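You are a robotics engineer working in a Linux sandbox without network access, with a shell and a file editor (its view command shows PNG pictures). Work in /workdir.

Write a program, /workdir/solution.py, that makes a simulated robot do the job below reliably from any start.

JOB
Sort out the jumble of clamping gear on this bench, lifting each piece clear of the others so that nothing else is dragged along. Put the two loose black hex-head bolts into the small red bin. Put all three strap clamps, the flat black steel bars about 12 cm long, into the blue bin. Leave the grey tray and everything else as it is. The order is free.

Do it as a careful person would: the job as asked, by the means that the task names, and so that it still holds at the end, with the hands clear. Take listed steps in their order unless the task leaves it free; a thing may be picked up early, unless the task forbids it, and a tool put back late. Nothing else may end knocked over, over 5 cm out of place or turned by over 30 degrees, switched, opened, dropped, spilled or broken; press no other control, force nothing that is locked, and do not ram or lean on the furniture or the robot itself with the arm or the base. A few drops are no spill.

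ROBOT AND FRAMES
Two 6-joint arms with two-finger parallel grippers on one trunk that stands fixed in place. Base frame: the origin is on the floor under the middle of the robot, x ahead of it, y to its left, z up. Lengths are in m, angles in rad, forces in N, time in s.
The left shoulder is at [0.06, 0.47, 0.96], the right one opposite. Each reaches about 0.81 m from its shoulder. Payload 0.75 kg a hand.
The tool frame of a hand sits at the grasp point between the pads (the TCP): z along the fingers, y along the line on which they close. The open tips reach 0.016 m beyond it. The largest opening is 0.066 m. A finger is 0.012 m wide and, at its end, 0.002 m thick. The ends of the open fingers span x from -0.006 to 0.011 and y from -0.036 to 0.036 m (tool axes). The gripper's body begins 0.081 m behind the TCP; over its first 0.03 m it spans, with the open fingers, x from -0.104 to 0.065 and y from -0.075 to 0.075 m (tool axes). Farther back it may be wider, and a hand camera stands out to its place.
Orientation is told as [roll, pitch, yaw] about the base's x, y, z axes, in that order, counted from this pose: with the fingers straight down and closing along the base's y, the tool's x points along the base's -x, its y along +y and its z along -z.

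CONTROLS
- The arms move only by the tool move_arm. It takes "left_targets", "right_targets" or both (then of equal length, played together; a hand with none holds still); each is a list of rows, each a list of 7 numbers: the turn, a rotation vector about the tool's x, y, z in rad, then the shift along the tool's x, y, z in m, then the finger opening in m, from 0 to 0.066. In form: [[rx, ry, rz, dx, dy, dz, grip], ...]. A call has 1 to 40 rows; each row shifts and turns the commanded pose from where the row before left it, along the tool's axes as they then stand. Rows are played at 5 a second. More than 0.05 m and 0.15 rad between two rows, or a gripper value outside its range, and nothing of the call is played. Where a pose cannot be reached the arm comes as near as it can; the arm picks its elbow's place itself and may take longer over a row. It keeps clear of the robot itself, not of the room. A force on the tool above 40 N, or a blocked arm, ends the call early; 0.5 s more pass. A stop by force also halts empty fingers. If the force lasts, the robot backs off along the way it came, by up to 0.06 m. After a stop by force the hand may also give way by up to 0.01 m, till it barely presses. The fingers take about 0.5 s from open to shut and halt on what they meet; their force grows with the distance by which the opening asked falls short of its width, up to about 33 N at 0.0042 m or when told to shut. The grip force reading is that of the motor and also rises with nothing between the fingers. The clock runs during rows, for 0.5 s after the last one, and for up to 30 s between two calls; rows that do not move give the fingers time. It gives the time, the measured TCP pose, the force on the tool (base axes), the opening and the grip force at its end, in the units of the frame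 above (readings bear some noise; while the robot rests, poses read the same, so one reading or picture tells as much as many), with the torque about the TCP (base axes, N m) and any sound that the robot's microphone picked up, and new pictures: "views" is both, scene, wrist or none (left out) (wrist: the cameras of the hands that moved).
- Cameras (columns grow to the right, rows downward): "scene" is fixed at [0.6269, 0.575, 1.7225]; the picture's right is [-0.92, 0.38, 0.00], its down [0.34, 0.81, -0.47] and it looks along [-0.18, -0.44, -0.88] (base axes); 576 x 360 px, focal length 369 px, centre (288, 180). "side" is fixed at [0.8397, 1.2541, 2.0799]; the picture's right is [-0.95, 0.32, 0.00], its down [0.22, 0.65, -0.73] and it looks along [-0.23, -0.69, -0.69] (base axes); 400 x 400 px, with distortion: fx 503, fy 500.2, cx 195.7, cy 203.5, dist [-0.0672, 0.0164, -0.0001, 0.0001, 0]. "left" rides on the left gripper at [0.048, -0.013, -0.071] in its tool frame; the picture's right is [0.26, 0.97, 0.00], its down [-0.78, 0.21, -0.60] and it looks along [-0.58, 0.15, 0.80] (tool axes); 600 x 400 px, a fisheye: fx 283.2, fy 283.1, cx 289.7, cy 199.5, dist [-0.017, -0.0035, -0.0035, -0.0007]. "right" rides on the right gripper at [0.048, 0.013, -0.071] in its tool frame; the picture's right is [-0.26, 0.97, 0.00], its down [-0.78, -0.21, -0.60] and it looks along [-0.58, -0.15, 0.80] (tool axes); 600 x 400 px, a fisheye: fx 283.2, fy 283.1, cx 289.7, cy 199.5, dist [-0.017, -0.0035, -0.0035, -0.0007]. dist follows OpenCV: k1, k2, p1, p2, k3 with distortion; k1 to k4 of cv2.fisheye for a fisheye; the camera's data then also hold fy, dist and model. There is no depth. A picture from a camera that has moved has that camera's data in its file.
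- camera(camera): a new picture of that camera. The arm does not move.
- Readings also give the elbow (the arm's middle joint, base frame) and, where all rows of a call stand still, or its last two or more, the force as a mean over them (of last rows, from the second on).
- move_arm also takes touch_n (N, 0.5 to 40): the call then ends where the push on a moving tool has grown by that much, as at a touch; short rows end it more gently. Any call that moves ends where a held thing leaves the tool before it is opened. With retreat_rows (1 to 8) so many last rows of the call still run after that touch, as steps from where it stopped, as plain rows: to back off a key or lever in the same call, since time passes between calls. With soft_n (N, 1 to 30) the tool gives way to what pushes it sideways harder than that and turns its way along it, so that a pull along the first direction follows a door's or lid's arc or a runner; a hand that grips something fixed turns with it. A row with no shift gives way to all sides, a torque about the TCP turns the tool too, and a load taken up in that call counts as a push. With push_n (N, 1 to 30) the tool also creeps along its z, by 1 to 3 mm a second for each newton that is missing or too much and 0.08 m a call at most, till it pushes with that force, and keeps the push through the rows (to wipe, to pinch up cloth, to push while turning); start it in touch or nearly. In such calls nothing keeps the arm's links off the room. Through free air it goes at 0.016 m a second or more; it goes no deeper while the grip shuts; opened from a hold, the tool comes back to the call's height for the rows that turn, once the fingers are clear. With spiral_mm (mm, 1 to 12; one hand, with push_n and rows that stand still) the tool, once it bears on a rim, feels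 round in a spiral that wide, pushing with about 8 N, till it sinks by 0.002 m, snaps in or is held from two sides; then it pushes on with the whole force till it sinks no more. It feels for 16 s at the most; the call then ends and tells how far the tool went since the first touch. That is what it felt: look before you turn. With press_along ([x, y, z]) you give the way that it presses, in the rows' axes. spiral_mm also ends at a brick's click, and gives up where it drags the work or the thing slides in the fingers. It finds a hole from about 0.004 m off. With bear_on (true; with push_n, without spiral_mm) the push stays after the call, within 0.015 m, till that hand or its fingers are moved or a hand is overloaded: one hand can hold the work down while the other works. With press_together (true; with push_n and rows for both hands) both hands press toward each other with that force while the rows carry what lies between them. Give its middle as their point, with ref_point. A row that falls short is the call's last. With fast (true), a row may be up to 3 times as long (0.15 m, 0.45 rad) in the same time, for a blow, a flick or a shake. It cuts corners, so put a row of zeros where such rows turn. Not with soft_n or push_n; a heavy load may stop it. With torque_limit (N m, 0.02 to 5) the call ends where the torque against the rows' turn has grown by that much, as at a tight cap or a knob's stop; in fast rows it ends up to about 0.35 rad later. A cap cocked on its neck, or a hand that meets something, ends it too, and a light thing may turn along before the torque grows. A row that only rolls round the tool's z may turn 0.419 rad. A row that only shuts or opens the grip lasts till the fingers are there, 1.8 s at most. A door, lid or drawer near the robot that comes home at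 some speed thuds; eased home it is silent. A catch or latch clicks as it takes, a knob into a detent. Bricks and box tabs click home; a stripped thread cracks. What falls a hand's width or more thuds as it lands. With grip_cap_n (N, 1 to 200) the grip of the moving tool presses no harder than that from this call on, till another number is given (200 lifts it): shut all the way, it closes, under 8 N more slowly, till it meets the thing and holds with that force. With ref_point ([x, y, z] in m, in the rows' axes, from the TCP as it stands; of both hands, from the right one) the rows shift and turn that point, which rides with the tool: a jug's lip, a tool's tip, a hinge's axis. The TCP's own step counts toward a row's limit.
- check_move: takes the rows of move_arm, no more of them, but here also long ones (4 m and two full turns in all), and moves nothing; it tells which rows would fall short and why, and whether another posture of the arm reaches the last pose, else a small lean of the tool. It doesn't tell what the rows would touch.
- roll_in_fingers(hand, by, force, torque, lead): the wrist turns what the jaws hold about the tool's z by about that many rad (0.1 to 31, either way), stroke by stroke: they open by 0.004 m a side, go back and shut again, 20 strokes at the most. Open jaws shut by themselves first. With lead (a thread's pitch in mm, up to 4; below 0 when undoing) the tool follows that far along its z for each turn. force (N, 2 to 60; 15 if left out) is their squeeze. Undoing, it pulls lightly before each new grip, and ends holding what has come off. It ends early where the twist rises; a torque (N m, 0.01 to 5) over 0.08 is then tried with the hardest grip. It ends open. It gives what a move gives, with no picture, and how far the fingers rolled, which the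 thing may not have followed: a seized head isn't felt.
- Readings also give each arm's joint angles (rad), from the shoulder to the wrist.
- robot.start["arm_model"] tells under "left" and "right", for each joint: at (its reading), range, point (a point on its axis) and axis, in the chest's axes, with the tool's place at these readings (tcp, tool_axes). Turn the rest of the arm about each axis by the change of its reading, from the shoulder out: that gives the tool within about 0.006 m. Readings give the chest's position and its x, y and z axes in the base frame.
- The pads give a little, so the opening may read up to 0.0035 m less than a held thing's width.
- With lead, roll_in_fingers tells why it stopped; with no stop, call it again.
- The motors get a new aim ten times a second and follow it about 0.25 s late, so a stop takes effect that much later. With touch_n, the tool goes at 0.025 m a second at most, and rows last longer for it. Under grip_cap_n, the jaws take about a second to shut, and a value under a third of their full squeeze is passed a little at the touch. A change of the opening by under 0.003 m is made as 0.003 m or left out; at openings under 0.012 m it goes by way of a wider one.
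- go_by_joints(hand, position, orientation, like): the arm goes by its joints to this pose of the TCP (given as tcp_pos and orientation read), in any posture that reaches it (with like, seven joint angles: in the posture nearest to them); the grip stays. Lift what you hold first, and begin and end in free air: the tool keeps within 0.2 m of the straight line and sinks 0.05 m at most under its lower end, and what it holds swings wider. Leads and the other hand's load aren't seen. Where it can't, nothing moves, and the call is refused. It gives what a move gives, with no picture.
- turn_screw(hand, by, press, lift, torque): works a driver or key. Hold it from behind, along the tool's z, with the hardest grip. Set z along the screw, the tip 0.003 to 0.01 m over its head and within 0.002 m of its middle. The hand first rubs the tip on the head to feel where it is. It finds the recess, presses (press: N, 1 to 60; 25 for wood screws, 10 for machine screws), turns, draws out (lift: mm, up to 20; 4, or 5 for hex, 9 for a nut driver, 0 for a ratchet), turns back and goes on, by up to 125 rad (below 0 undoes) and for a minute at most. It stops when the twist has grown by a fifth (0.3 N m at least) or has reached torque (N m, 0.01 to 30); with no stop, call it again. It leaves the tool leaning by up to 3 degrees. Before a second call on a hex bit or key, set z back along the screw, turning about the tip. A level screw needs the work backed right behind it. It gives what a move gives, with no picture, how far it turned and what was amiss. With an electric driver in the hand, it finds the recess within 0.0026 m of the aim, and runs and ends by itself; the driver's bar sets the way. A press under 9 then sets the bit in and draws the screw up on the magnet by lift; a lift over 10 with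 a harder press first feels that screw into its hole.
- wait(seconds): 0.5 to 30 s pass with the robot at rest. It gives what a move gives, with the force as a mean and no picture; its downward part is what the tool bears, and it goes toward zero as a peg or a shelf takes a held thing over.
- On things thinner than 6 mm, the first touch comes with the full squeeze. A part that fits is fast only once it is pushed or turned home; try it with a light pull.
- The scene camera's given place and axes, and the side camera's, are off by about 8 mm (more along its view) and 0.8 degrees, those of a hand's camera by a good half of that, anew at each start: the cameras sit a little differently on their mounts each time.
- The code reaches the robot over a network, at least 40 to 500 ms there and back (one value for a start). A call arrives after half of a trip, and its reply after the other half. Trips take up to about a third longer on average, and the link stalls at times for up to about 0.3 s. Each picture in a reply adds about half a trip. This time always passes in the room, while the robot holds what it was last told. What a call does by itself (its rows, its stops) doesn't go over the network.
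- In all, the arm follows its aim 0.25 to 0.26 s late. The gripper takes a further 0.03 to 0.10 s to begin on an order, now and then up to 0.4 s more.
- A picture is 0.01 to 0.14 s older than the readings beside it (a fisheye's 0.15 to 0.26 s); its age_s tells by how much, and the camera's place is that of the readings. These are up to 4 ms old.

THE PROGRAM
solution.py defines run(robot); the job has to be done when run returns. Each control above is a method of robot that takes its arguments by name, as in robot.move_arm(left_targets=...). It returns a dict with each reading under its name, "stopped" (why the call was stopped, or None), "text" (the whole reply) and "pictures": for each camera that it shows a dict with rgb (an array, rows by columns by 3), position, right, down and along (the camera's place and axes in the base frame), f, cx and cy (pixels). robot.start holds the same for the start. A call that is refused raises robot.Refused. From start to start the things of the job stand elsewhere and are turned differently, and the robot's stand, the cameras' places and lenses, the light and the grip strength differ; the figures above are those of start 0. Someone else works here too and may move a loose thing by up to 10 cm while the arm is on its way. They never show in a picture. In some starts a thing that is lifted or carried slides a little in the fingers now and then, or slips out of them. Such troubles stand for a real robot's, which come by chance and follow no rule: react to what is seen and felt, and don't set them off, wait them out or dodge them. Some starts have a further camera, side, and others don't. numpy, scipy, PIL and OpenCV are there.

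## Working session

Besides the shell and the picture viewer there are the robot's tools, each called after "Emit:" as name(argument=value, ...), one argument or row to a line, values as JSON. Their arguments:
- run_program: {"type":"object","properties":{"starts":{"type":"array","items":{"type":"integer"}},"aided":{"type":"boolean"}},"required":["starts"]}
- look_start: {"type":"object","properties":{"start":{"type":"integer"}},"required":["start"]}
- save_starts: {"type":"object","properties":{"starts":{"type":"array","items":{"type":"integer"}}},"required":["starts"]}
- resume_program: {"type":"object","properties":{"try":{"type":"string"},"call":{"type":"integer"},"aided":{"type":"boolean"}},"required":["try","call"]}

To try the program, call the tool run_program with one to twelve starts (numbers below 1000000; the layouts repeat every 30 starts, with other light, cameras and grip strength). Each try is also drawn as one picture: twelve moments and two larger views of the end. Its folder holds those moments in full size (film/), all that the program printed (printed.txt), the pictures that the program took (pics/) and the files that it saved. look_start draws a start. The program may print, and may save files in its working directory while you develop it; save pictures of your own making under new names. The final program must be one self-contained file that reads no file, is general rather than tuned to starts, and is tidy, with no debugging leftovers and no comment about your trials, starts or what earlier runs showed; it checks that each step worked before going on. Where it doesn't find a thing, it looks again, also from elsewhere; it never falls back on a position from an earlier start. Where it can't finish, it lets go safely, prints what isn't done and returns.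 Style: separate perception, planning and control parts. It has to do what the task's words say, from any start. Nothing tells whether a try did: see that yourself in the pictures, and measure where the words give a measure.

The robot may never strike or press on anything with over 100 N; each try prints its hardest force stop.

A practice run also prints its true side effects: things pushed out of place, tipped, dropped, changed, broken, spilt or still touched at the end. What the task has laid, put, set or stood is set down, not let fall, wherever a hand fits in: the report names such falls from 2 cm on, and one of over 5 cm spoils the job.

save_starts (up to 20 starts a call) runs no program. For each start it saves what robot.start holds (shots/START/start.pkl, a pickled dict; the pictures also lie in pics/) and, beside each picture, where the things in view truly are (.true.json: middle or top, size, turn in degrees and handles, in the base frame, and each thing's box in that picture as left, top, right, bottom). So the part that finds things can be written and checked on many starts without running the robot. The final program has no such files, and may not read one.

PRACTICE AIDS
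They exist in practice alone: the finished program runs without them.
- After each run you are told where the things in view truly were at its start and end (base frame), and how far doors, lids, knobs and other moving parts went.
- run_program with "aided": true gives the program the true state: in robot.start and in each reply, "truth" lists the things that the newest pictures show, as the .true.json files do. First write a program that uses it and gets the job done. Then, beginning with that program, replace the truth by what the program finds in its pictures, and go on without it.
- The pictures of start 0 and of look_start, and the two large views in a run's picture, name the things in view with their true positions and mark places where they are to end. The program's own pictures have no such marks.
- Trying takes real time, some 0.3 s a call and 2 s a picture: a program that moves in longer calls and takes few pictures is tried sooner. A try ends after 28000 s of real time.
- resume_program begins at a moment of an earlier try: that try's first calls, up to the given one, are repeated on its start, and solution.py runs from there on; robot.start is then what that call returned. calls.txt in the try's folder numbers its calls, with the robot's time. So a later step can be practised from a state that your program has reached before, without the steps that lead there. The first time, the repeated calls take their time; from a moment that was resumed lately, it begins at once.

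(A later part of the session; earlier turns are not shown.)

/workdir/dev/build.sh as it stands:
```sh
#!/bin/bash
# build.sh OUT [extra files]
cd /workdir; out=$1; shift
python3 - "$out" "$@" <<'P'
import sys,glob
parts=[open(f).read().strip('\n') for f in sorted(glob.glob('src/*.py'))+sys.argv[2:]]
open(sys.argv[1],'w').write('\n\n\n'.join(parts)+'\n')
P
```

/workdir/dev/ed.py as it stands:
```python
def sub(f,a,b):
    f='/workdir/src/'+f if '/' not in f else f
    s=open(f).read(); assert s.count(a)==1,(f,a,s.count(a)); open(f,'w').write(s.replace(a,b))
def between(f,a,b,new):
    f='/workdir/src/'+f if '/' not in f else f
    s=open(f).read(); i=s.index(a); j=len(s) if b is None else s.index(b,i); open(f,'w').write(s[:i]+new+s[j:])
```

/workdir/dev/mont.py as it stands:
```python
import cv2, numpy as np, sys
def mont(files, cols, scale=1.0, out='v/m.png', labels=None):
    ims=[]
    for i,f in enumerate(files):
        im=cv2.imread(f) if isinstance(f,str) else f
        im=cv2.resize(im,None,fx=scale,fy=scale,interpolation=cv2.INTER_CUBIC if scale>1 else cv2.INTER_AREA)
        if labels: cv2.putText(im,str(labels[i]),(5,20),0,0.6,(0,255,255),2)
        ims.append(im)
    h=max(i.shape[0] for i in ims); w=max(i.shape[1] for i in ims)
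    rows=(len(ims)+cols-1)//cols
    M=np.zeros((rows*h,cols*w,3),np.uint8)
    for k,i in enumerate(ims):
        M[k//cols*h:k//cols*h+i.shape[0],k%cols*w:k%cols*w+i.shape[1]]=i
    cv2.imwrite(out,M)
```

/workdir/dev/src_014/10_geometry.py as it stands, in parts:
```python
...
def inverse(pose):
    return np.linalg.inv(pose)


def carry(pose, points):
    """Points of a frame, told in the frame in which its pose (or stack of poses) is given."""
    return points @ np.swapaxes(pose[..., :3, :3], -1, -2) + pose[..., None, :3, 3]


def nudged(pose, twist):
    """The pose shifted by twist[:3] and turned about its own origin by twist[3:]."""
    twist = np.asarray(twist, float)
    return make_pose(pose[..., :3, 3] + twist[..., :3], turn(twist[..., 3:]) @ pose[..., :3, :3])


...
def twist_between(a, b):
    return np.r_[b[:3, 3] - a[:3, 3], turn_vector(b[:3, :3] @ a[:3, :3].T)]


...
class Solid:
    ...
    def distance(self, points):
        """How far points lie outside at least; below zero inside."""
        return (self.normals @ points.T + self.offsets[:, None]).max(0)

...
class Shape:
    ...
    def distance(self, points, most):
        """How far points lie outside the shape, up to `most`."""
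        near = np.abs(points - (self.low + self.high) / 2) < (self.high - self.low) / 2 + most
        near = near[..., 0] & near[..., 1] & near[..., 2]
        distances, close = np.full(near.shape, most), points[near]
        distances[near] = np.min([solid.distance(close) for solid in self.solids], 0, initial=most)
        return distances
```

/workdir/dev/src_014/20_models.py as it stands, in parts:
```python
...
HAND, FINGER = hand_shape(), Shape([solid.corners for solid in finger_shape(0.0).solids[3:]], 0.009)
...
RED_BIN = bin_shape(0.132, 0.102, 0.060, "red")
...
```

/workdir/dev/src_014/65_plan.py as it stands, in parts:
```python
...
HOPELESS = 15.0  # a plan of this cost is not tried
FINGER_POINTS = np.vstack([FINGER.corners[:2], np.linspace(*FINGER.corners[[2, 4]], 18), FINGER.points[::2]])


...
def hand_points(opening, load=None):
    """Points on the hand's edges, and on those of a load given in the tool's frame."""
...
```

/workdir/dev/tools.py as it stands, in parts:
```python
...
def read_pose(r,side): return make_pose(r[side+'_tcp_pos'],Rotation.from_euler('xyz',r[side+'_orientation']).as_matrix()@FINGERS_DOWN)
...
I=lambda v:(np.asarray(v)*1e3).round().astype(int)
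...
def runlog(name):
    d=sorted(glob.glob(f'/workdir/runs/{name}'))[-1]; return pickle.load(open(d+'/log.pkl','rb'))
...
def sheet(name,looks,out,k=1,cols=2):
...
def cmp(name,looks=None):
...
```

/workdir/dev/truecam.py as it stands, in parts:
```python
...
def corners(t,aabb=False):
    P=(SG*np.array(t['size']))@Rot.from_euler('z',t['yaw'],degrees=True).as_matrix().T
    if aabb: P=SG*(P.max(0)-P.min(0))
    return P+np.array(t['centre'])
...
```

```bash
cd /workdir && cp -r src dev/src_014 && grep -v '^    [lr] c' runs/014_start22/out.txt | cut -c1-200
```

```text
FIXTURES ['[486 -90 776] -120', '[402  43 776] 89', '[598 326 776] 57', '[ 365 -269  776] 136'] 32s
FACE [404  35 776]
  look 0 c3 [353  88 916] [  0   3  -3  53 -27 -23] tray:0.88 blue:0.81 1.8s
FACE [404  35 776]
  look 1 c5 [403 178 938] [ -5   2  -5  49  -3 -40] tray:0.80 2.3s
      cand 2 0.64 [435  74 797] 89; 0.63 [419 149 796] 0; 0.59 [436  79 797] -89; 0.58 [372  76 797] 89
      cand 2 0.70 [433 -22 790] -71; 0.67 [376 -26 790] -121; 0.58 [374 -26 790] -115; 0.58 [435 -29 790] -71
PLACE b4 [433 -22 790] -71
      cand 2 0.69 [436  74 797] 89; 0.61 [419 150 796] 0; 0.61 [372  75 797] 89; 0.60 [436  79 797] -89
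      cand 2 0.67 [376 -26 790] -120; 0.60 [375 -27 790] -116; 0.58 [374 -31 790] -124; 0.55 [371 -32 790] -117
PLACE s2 [436  74 797] 89
      cand 2 0.63 [419 150 796] 0; 0.62 [372  75 797] 89; 0.57 [419 153 797] 3; 0.51 [373  81 797] -90
      cand 2 0.67 [376 -26 790] -120; 0.61 [377 -27 790] -124; 0.59 [374 -25 790] -115; 0.56 [373 -32 790] -123
PLACE b3 [376 -26 790] -120
      cand 2 0.63 [420 150 796] 0; 0.63 [372  75 797] 89; 0.57 [420 153 797] 3; 0.50 [373  96 797] 90
PLACE s1 [420 150 796] 0
      cand 2 0.73 [372  76 797] 89; 0.65 [374  76 797] 87; 0.50 [372  66 797] -90; 0.46 [373  76 797] -90
PLACE s0 [372  76 797] 89
TAKE s2 [435  74 797] 89 cost 0.4 [44 21  0] lean [ 0.42 -0.12]
  look 2 c8 [434  79 875] [ -6   1  -5  45  -3 -41] tray:0.89 s0:0.76 s1:0.65 s2:0.56 b3:0.88 b4:0.80 1.3s
      cand 1 0.54 [436  75 797] -88; 0.48 [438  75 797] 87
  look 3 c10 [435  80 851] [ -6   0  -5  41   0 -43] tray:0.90 s0:0.88 s1:0.61 s2:0.54 b3:0.88 2.6s
LOSE s2
  STOP 13 stopped in row 9 (left hand): the held thing left the tool; the commanded pose is now the measured one [-0.71  0.82  1.15 -0.33  0.96 -2.15] dq [  -7    0 -235  184  377 -255]
SETBACK stopped in row 9 (left hand): the held thing left the tool; the commanded pose is now the measured one
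FACE [404  34 776]
  look 4 c17 [360  89 920] [ -1   3  -2  51 -29 -22] tray:0.90 blue:0.83 s0:0.82 s1:0.68 b3:0.82 1.7s
FACE [404  34 776]
  look 5 c19 [402 177 938] [ -4   2  -5  51   2 -39] tray:0.80 s1:0.81 1.5s
      cand 2 0.76 [438  75 797] 92; 0.73 [437  75 796] 93; 0.71 [439  76 796] 90; 0.57 [438  78 797] -85
PLACE s2 [438  75 797] 92
TAKE s2 [438  75 797] 92 cost 0.4 [44 21  0] lean [ 0.42 -0.12]
  look 6 c22 [435  78 878] [ -5   0  -5  44   0 -39] tray:0.87 s0:0.77 s1:0.63 s2:0.65 b3:0.89 b4:0.82 1.3s
  look 7 c24 [437  82 851] [ -6   0  -5  42   0 -42] tray:0.89 s0:0.89 s1:0.65 s2:0.63 b3:0.90 1.3s
LOSE s2
DELIVER blue bin
  look 8 c28 [432  78 854] [ -4   1  -6  46  -3 -40] tray:0.65 s0:0.87 1.4s
      carry 4.9 to [574 268 797] 128
  look 9 c30 [511 154 899] [ -4   2  -5  54  -3 -25] tray:0.76 1.7s
      carry 4.3 to [574 268 797] 128
  look 10 c32 [570 272 904] [ -5   0  -5  55   9 -22] tray:0.63 1.4s
      carry 2.1 to [574 268 797] 128
PLACE s2 [577 266 796] 128
      cand 1 
LOSE s2
  look 11 c41 [571 273 909] [ -5   0  -5  55  11 -21] tray:0.62 blue:0.87 1.8s
FACE [598 323 776]
  look 12 c43 [543 289 923] [ -2   1  -1  63  -8 -12] blue:0.84 1.7s
FACE [598 323 776]
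  look 13 c45 [562 380 916] [ -3   0  -5  57  13 -22] blue:0.84 1.6s
      cand 3 0.66 [575 260 796] 126; 0.42 [571 264 796] 129; 0.40 [573 264 796] 125; 0.32 [570 268 796] -56
PLACE s2 [575 260 796] 126
TAKE s0 [371  75 797] 88 cost 0.0 [44 21  0] lean [ 0.22 -0.  ]
  look 14 c48 [373  81 879] [ -3   2  -3  55  -5 -28] tray:0.85 s0:0.65 s1:0.68 1.3s
  look 15 c50 [372  80 849] [ -4   2  -3  53  -6 -31] tray:0.76 s0:0.57 1.2s
LOSE s0
DELIVER blue bin
  look 16 c54 [372  72 858] [ -3   2  -3  55  -7 -30]  1.6s
      carry 3.2 to [617 338 797] 128
  look 17 c56 [476 164 931] [ -3   3  -3  64  -7 -14] tray:0.86 s1:0.73 1.4s
      carry 3.7 to [595 303 797] 128
  look 18 c58 [590 302 892] [ -4   0  -4  60  18 -20] tray:0.67 blue:0.87 1.3s
      carry 1.4 to [595 303 797] 128
PLACE s0 [598 302 796] 128
      cand 1 
  look 19 c67 [592 308 894] [ -4   0  -4  61  16 -19] tray:0.64 blue:0.87 s0:0.70 s2:0.53 2.1s
TAKE s1 [419 150 796] 0 cost 3.9 [ 32   7 -17] lean [ 0.22 -0.12]
  look 20 c69 [426 154 884] [ -3   5  -2  71  -6 -25] tray:0.79 s1:0.82 1.8s
  look 21 c71 [422 149 850] [ -4   5  -2  68  -8 -29] s1:0.85 b3:0.88 b4:0.88 1.4s
LOSE s1
PLACE s1 [419 125 796] 0
TAKE s1 [419 125 796] 0 cost 0.3 [41 21  0] lean [ 0.11 -0.12]
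  look 22 c83 [424 124 879] [ -3   4  -3  67 -13 -24] tray:0.85 s1:0.90 b3:0.88 b4:0.88 1.8s
  look 23 c85 [422 122 854] [ -4   4  -3  67 -12 -25] tray:0.86 s1:0.91 b3:0.89 b4:0.89 1.4s
LOSE s1
DELIVER blue bin
  look 24 c89 [420 125 861] [ -3   5  -2  66 -14 -24] b3:0.90 b4:0.90 1.4s
      carry 4.8 to [617 339 797] 138
  look 25 c91 [474 176 898] [ -4   5  -2  69 -10 -19]  1.9s
      carry 4.5 to [617 339 797] 138
      cand 1 
  look 26 c93 [611 339 887] [ -4   1  -2  60  11 -11] tray:0.60 blue:0.87 s2:0.52 2.0s
      carry 0.9 to [617 339 797] 138
PLACE s1 [619 337 796] 138
  look 27 c102 [613 343 893] [ -4   1  -2  60  12 -10] tray:0.62 blue:0.87 s0:0.63 s1:0.69 s2:0.56 1.6s
TAKE b3 [373 -28 790] -120 cost 2.1 [27 14  0] lean [ 0.29 -0.2 ]
  look 28 c106 [363 -34 875] [ -5   0  -2  -1 -10   8] tray:0.78 b3:0.80 b4:0.78 1.6s
  look 29 c108 [367 -35 833] [ -6   1  -2   0 -11   9] tray:0.73 b3:0.81 b4:0.81 1.4s
LOSE b3
DELIVER red bin
  look 30 c112 [371 -36 844] [ -5   0  -2   1 -12   8] tray:0.75 b4:0.79 1.6s
      carry 3.2 to [ 395 -271  791] -133
  look 31 c114 [ 415 -161  905] [-6  1 -1 -8 -7 17] tray:0.85 b4:0.60 1.5s
      carry 2.8 to [ 395 -271  791] -133
  look 32 c116 [ 391 -274  880] [ -4   4  -1 -15   0  11] red :0.84 1.6s
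      carry 1.6 to [ 395 -271  791] -133
PLACE b3 [ 396 -269  790] -133
  look 33 c125 [ 389 -277  881] [ -4   3  -1 -13   4  17] red :0.85 b3:0.84 1.3s
TAKE b4 [432 -21 790] -70 cost 5.0 [27 14  0] lean [ 0.32 -0.39]
  look 34 c128 [436 -21 883] [ -2   2   1 -21  -3   8] tray:0.83 b4:0.68 1.5s
  look 35 c130 [431 -19 837] [ -1   2   1 -22  -3   7] tray:0.87 b4:0.71 1.3s
LOSE b4
DELIVER red bin
  look 36 c134 [433 -20 847] [ -2   2   1 -23  -3   7] tray:0.89 1.3s
      carry 2.8 to [ 362 -241  791] -133
  look 37 c136 [ 369 -136  910] [  0   2   1 -23   0  11] red :0.77 1.7s
      carry 2.3 to [ 362 -241  791] -133
  look 38 c138 [ 360 -239  880] [ -2   1   1 -15   5  16] red :0.93 1.4s
      carry 1.1 to [ 362 -241  791] -133
PLACE b4 [ 366 -238  790] -133
      cand 1 0.83 [ 378 -255  776] 135; 0.58 [ 372 -256  777] 137 z[0.09 0.18 0.98]; 0.46 [ 364 -236  776] 134; 0.46 [ 385 -260  773] 127
LOSE red 
PLACE red  [ 378 -255  776] 135
PLACE b3 [ 410 -256  790] -134
PLACE b4 [ 379 -223  790] -135
      cand 1 0.57 [ 365 -235  790] -129; 0.43 [ 348 -254  790] 50; 0.40 [ 346 -251  790] 39; 0.39 [ 340 -247  790] 46
LOSE b4
PLACE b4 [ 365 -235  790] -129
  look 39 c146 [ 365 -239  881] [ -2   2   1 -17   4  21] red :0.93 b3:0.83 b4:0.70 2.1s
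END 701s real 97s cpu
```

View /workdir/runs/014_start22/film.png

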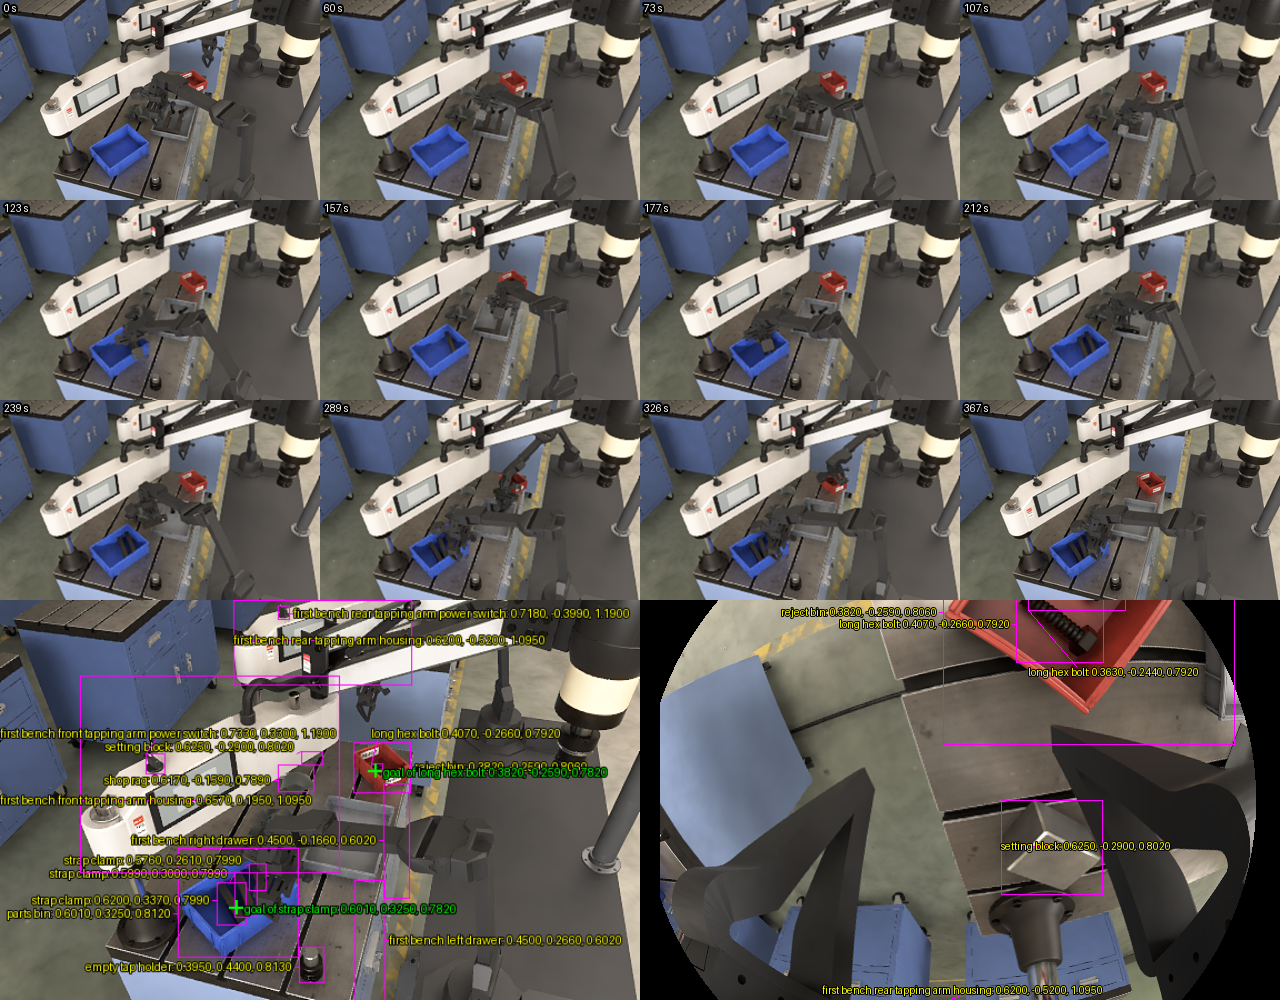

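```bash
cd /workdir && grep -A22 'look 38' runs/014_start22/out.txt | cut -c1-160 | grep '^    r'; echo; grep -A12 'look 32' runs/014_start22/out.txt | cut -c1-160| grep '^    r'; for s in 0 11 3; do echo == $s; grep -E 'SETBACK|FACE|STOP|END|FIXT' runs/014_start$s/out.txt | cut -c1-160; done
```

```text
    r c139 t353 q [ 669  743 1377] e [ 0 -7  4  1 -4 -3] mm [0 0 1] F 6 w 0.0148
    r c140 t355 q [ 669  818 1400] e [  0 -14   6  -2  -5   5] mm [1 0 4] F 9 w 0.0148
    r c141 t356 q [ 669  826 1390] e [  1 -15  -5  -3   4   5] mm [3 2 7] F 20 w 0.0148
    r c142 t358 q [ 669  827 1385] e [-1  2 -4  6 -2 -1] mm [1 2 0] F 14 w 0.0148
    r c144 t362 q [ 668  692 1346] e [-1 -2  5 -1 -7 -2] mm [ 0  0 -1] F 9 w 0.0256
    r c147 t367 q [ 301  417 1511] e [ 1 -3 11  5 -4 -3] mm [-3  0 -2] F 17 w 0.0659

    r c117 t302 q [ 476  386 1918] e [ 2 -6  4  6 -2  4] mm [-1  1  1] F 6 w 0.0148
    r c118 t304 q [ 477  503 1940] e [ 3  1 -3  6  4 -2] mm [0 2 0] F 5 w 0.0148
    r c119 t305 q [ 475  511 1942] e [  1  -2  -3  11   2 -18] mm [0 2 1] F 9 w 0.0148
    r c120 t306 q [ 476  512 1942] e [  3 -11  -5   3   6  -5] mm [2 3 5] F 14 w 0.0148
    r c121 t307 q [ 476  512 1942] e [0 0 0 1 0 1] mm [0 0 0] F 9 w 0.0148
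    r c123 t312 q [ 471  318 1874] e [ -2  -1  -1   8   0 -10] mm [0 0 1] F 10 w 0.0256
    r c127 t332 q [1044 1094  633] e [  1  10 -23 -12  10   7] mm [3 1 3] F 12 w 0.0659
== 0
FIXTURES ['[ 535 -134  776] -119', '[450  -5 776] 89', '[634 289 776] 110', '[ 430 -225  776] 98'] 33s
FACE [452 -13 776]
FACE [452 -13 776]
END 617s real 71s cpu
== 11
FIXTURES ['[ 485 -142  776] -120', '[404 -11 776] 89', '[549 357 776] 74', '[ 389 -306  776] 83'] 34s
FACE [405 -20 776]
FACE [405 -20 776]
END 639s real 64s cpu
== 3
FIXTURES ['[ 490 -140  776] -119', '[402  -6 776] 90', '[605 268 776] 55', '[ 380 -394  776] 44'] 30s
FACE [404 -15 776]
FACE [404 -15 776]
END 653s real 91s cpu
```

```bash
cd /workdir && cat >> dev/tools.py <<'E'
def moves(name,thr=.003,skip=('arm','rag','drawer')):
    """true displacements between calls (aided runs)"""
    L,C=runlog(name); last={}
    for i,(k,a,r) in enumerate(C):
        T=[t for t in r.get('truth',[]) if not any(s in t['name'] for s in skip)]
        for n in {t['name'] for t in T}:
            cur=[np.array(t['centre']) for t in T if t['name']==n]
            if 'bin' in n or 'tray' in n:
                if n in last and np.linalg.norm(cur[0]-last[n])>thr: print(' c%d'%i,k,n,I(cur[0]-last[n]))
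                if n not in last or np.linalg.norm(cur[0]-last[n])>thr: last[n]=cur[0]
E
cd dev && ../dev/build.sh dev/sol.py && python3 -c "
from tools import *
for s in (22,0,11,3): print(s); moves('014_start%d'%s)
L,C=runlog('014_start22')
for i in range(138,147):
    r=C[i][2]; print(i,C[i][0],r.get('right_tcp_pos'),r.get('right_orientation'),[(t['name'][:6],I(t['centre'])) for t in r['truth'] if 'bolt' in t['name'] or 'reject' in t['name']])
"
```

```text
22
 c140 move reject bin [ 9 11  0]
 c141 move reject bin [2 1 2]
 c142 move reject bin [ 2  3 -2]
0
 c26 move parts bin [-3  0  0]
11
 c117 move report tray [ 3 -1  0]
3
138 camera None None [('long h', array([ 396, -279,  792])), ('reject', array([ 369, -274,  806])), ('long h', array([ 359, -249,  871]))]
139 move [0.3656, -0.2403, 0.8461] [0.009, 0.419, 0.806] [('long h', array([ 396, -279,  792])), ('reject', array([ 369, -274,  806])), ('long h', array([ 362, -248,  838]))]
140 move [0.3664, -0.2403, 0.8051] [0.001, 0.414, 0.798] [('long h', array([ 404, -270,  792])), ('reject', array([ 378, -263,  806])), ('long h', array([ 363, -248,  797]))]
141 move [0.3687, -0.2386, 0.804] [0.0, 0.41, 0.798] [('long h', array([ 405, -269,  793])), ('reject', array([ 380, -262,  808])), ('long h', array([ 365, -247,  796]))]
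142 move [0.3694, -0.2369, 0.8039] [0.005, 0.405, 0.797] [('long h', array([ 407, -266,  792])), ('reject', array([ 382, -259,  806])), ('long h', array([ 366, -245,  796]))]
143 move [0.3695, -0.2368, 0.804] [0.005, 0.405, 0.797] [('long h', array([ 407, -266,  792])), ('reject', array([ 382, -259,  806])), ('long h', array([ 363, -244,  792]))]
144 move [0.3657, -0.241, 0.8781] [0.007, 0.422, 0.805] [('long h', array([ 407, -266,  792])), ('reject', array([ 382, -259,  806])), ('long h', array([ 363, -244,  792]))]
145 move [0.3664, -0.2405, 0.8801] [0.007, 0.421, 0.803] [('long h', array([ 407, -266,  792])), ('reject', array([ 382, -259,  806])), ('long h', array([ 363, -244,  792]))]
146 camera None None [('long h', array([ 407, -266,  792])), ('reject', array([ 382, -259,  806])), ('long h', array([ 363, -244,  792]))]
```

```bash
cd /workdir/dev && python3 -c "
from tools import *
n='014_start22'; L,C=runlog(n); cmp(n,[32,33,37,38])
e=L[38]; T=dict(e['things']); B=T['red bin']; print(I(B[:3,3]))
off=twist_between(e['reading'],e['pose'])
for c in (139,140):
    p=nudged(read_pose(C[c][2],'right'),off); pts=hand_points(.0148); d=RED_BIN.distance(carry(inverse(B)@p,pts),.05); i=np.argsort(d)[:4]; print(c,I(p[:3,3]),I((inverse(B)@p)[:3,3]),I(d[i]),I(pts[i]),I((p@e['load'][1])[:3,3]))
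sheet(n,[38,39],'a.png')
"
```

```text
32 ta -6,2,-7 | tr -3,4,-7 | bl -3,2,-5 | re -3,5,-11 | st -2,3,6 | st -3,2,0 | st -1,2,-15 | bo -3,2,-9
33 ta -7,3,-8 | tr -3,4,-8 | bl -3,2,-6 | re -4,4,-6 | st -2,3,6 | st -3,2,0 | st -1,2,-15 | bo -4,4,-2 | bo -3,2,-10
37 ta -8,2,-7 | tr -4,3,-4 | bl -3,3,-6 | re -4,4,-4 | st -2,3,6 | st -3,2,0 | st -1,2,-15 | bo -4,4,-1
38 ta -8,2,-7 | tr -4,3,-4 | bl -3,3,-6 | re -4,4,-4 | st -2,3,6 | st -3,2,0 | st -1,2,-15 | bo -4,4,1
[ 365 -270  776]
139 [ 364 -239  847] [ 22 -21  71] [16 16 16 16] [[ -8  -9  -5]
 [ -8   9  -5]
 [ -8 -16  -5]
 [ -8  16  -5]] [ 362 -241  839]
140 [ 365 -239  806] [ 22 -22  30] [0 0 1 1] [[-19 -31 -39]
 [-19  31 -39]
 [-20 -30 -38]
 [-20  30 -38]] [ 363 -241  798]
```

View /workdir/v/a.png

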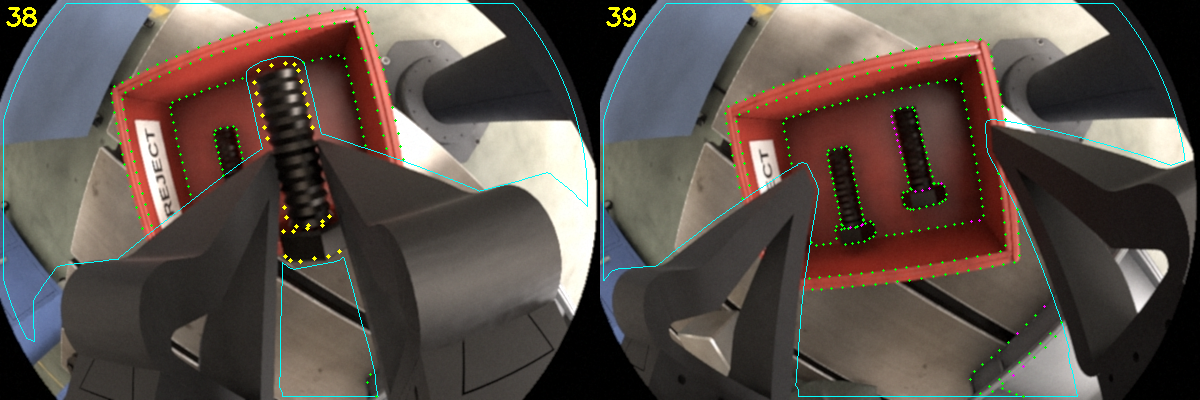

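```bash
cd /workdir/dev && python3 -c "
from tools import *
print(len(FINGER_POINTS),len(FINGER.points),len(HAND.points),len(hand_points(.02))); print(I(FINGER.corners[:8]))
"
```

```text
107 173 244 492
[[  8   0  16]
 [ -1   0  15]
 [  8   2  17]
 [ 18   6 -39]
 [ 19  25 -38]
 [-24   6 -50]
 [-24  28 -50]
 [ 19   6 -39]]
```

```bash
cd /workdir && PYTHONPATH=dev python3 - <<'E'
from ed import *
sub('65_plan.py','''FINGER_POINTS = np.vstack([FINGER.corners[:2], np.linspace(*FINGER.corners[[2, 4]], 18), FINGER.points[::2]])
''','''FINGER_EDGES = FINGER.corners[[(0, 3), (2, 4), (1, 5), (1, 6)], :]
FINGER_POINTS = np.vstack([np.linspace(*edge, 17) for edge in FINGER_EDGES]
                          + [FINGER.points[FINGER.points[:, 2] < -0.038][::2]])
''')
E
dev/build.sh solution.py dev/logw.py; dev/build.sh dev/sol.py; cd dev; export OMP_NUM_THREADS=1; (python3 fake.py n 22 0 8 & python3 fake.py n 2 29 ; wait)
```

```text
22 beam 4,12 q3 0.50 bin 0 pc 7 lean 0.64 tilt 0.13 [0.2, 0.0, 3.8, 0.3, 1.7, 3.7]  31s
2 beam 6,11 q3 0.47 bin -2 pc 3 lean 0.69 tilt 0.13 [0.4, 0.2, 3.6, 0.4, 1.6, 1.8]  36s
0 beam 17,12 q3 0.48 bin -1 pc 6 lean 0.95 tilt 0.00 [0.4, 0.1, 3.6, 0.4, 1.5, 2.0]  17s
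29 beam 6,9 q3 0.44 bin -1 pc 3 lean 0.89 tilt 0.26 [1.2, 0.3, 3.6, 0.9, 1.5, 1.8]  21s
8 beam 7,11 q3 0.47 bin -2 pc 2 lean 0.42 tilt 0.07 [5.3, 1.4, 3.7, 1.3, 1.5, 2.0]  12s
```

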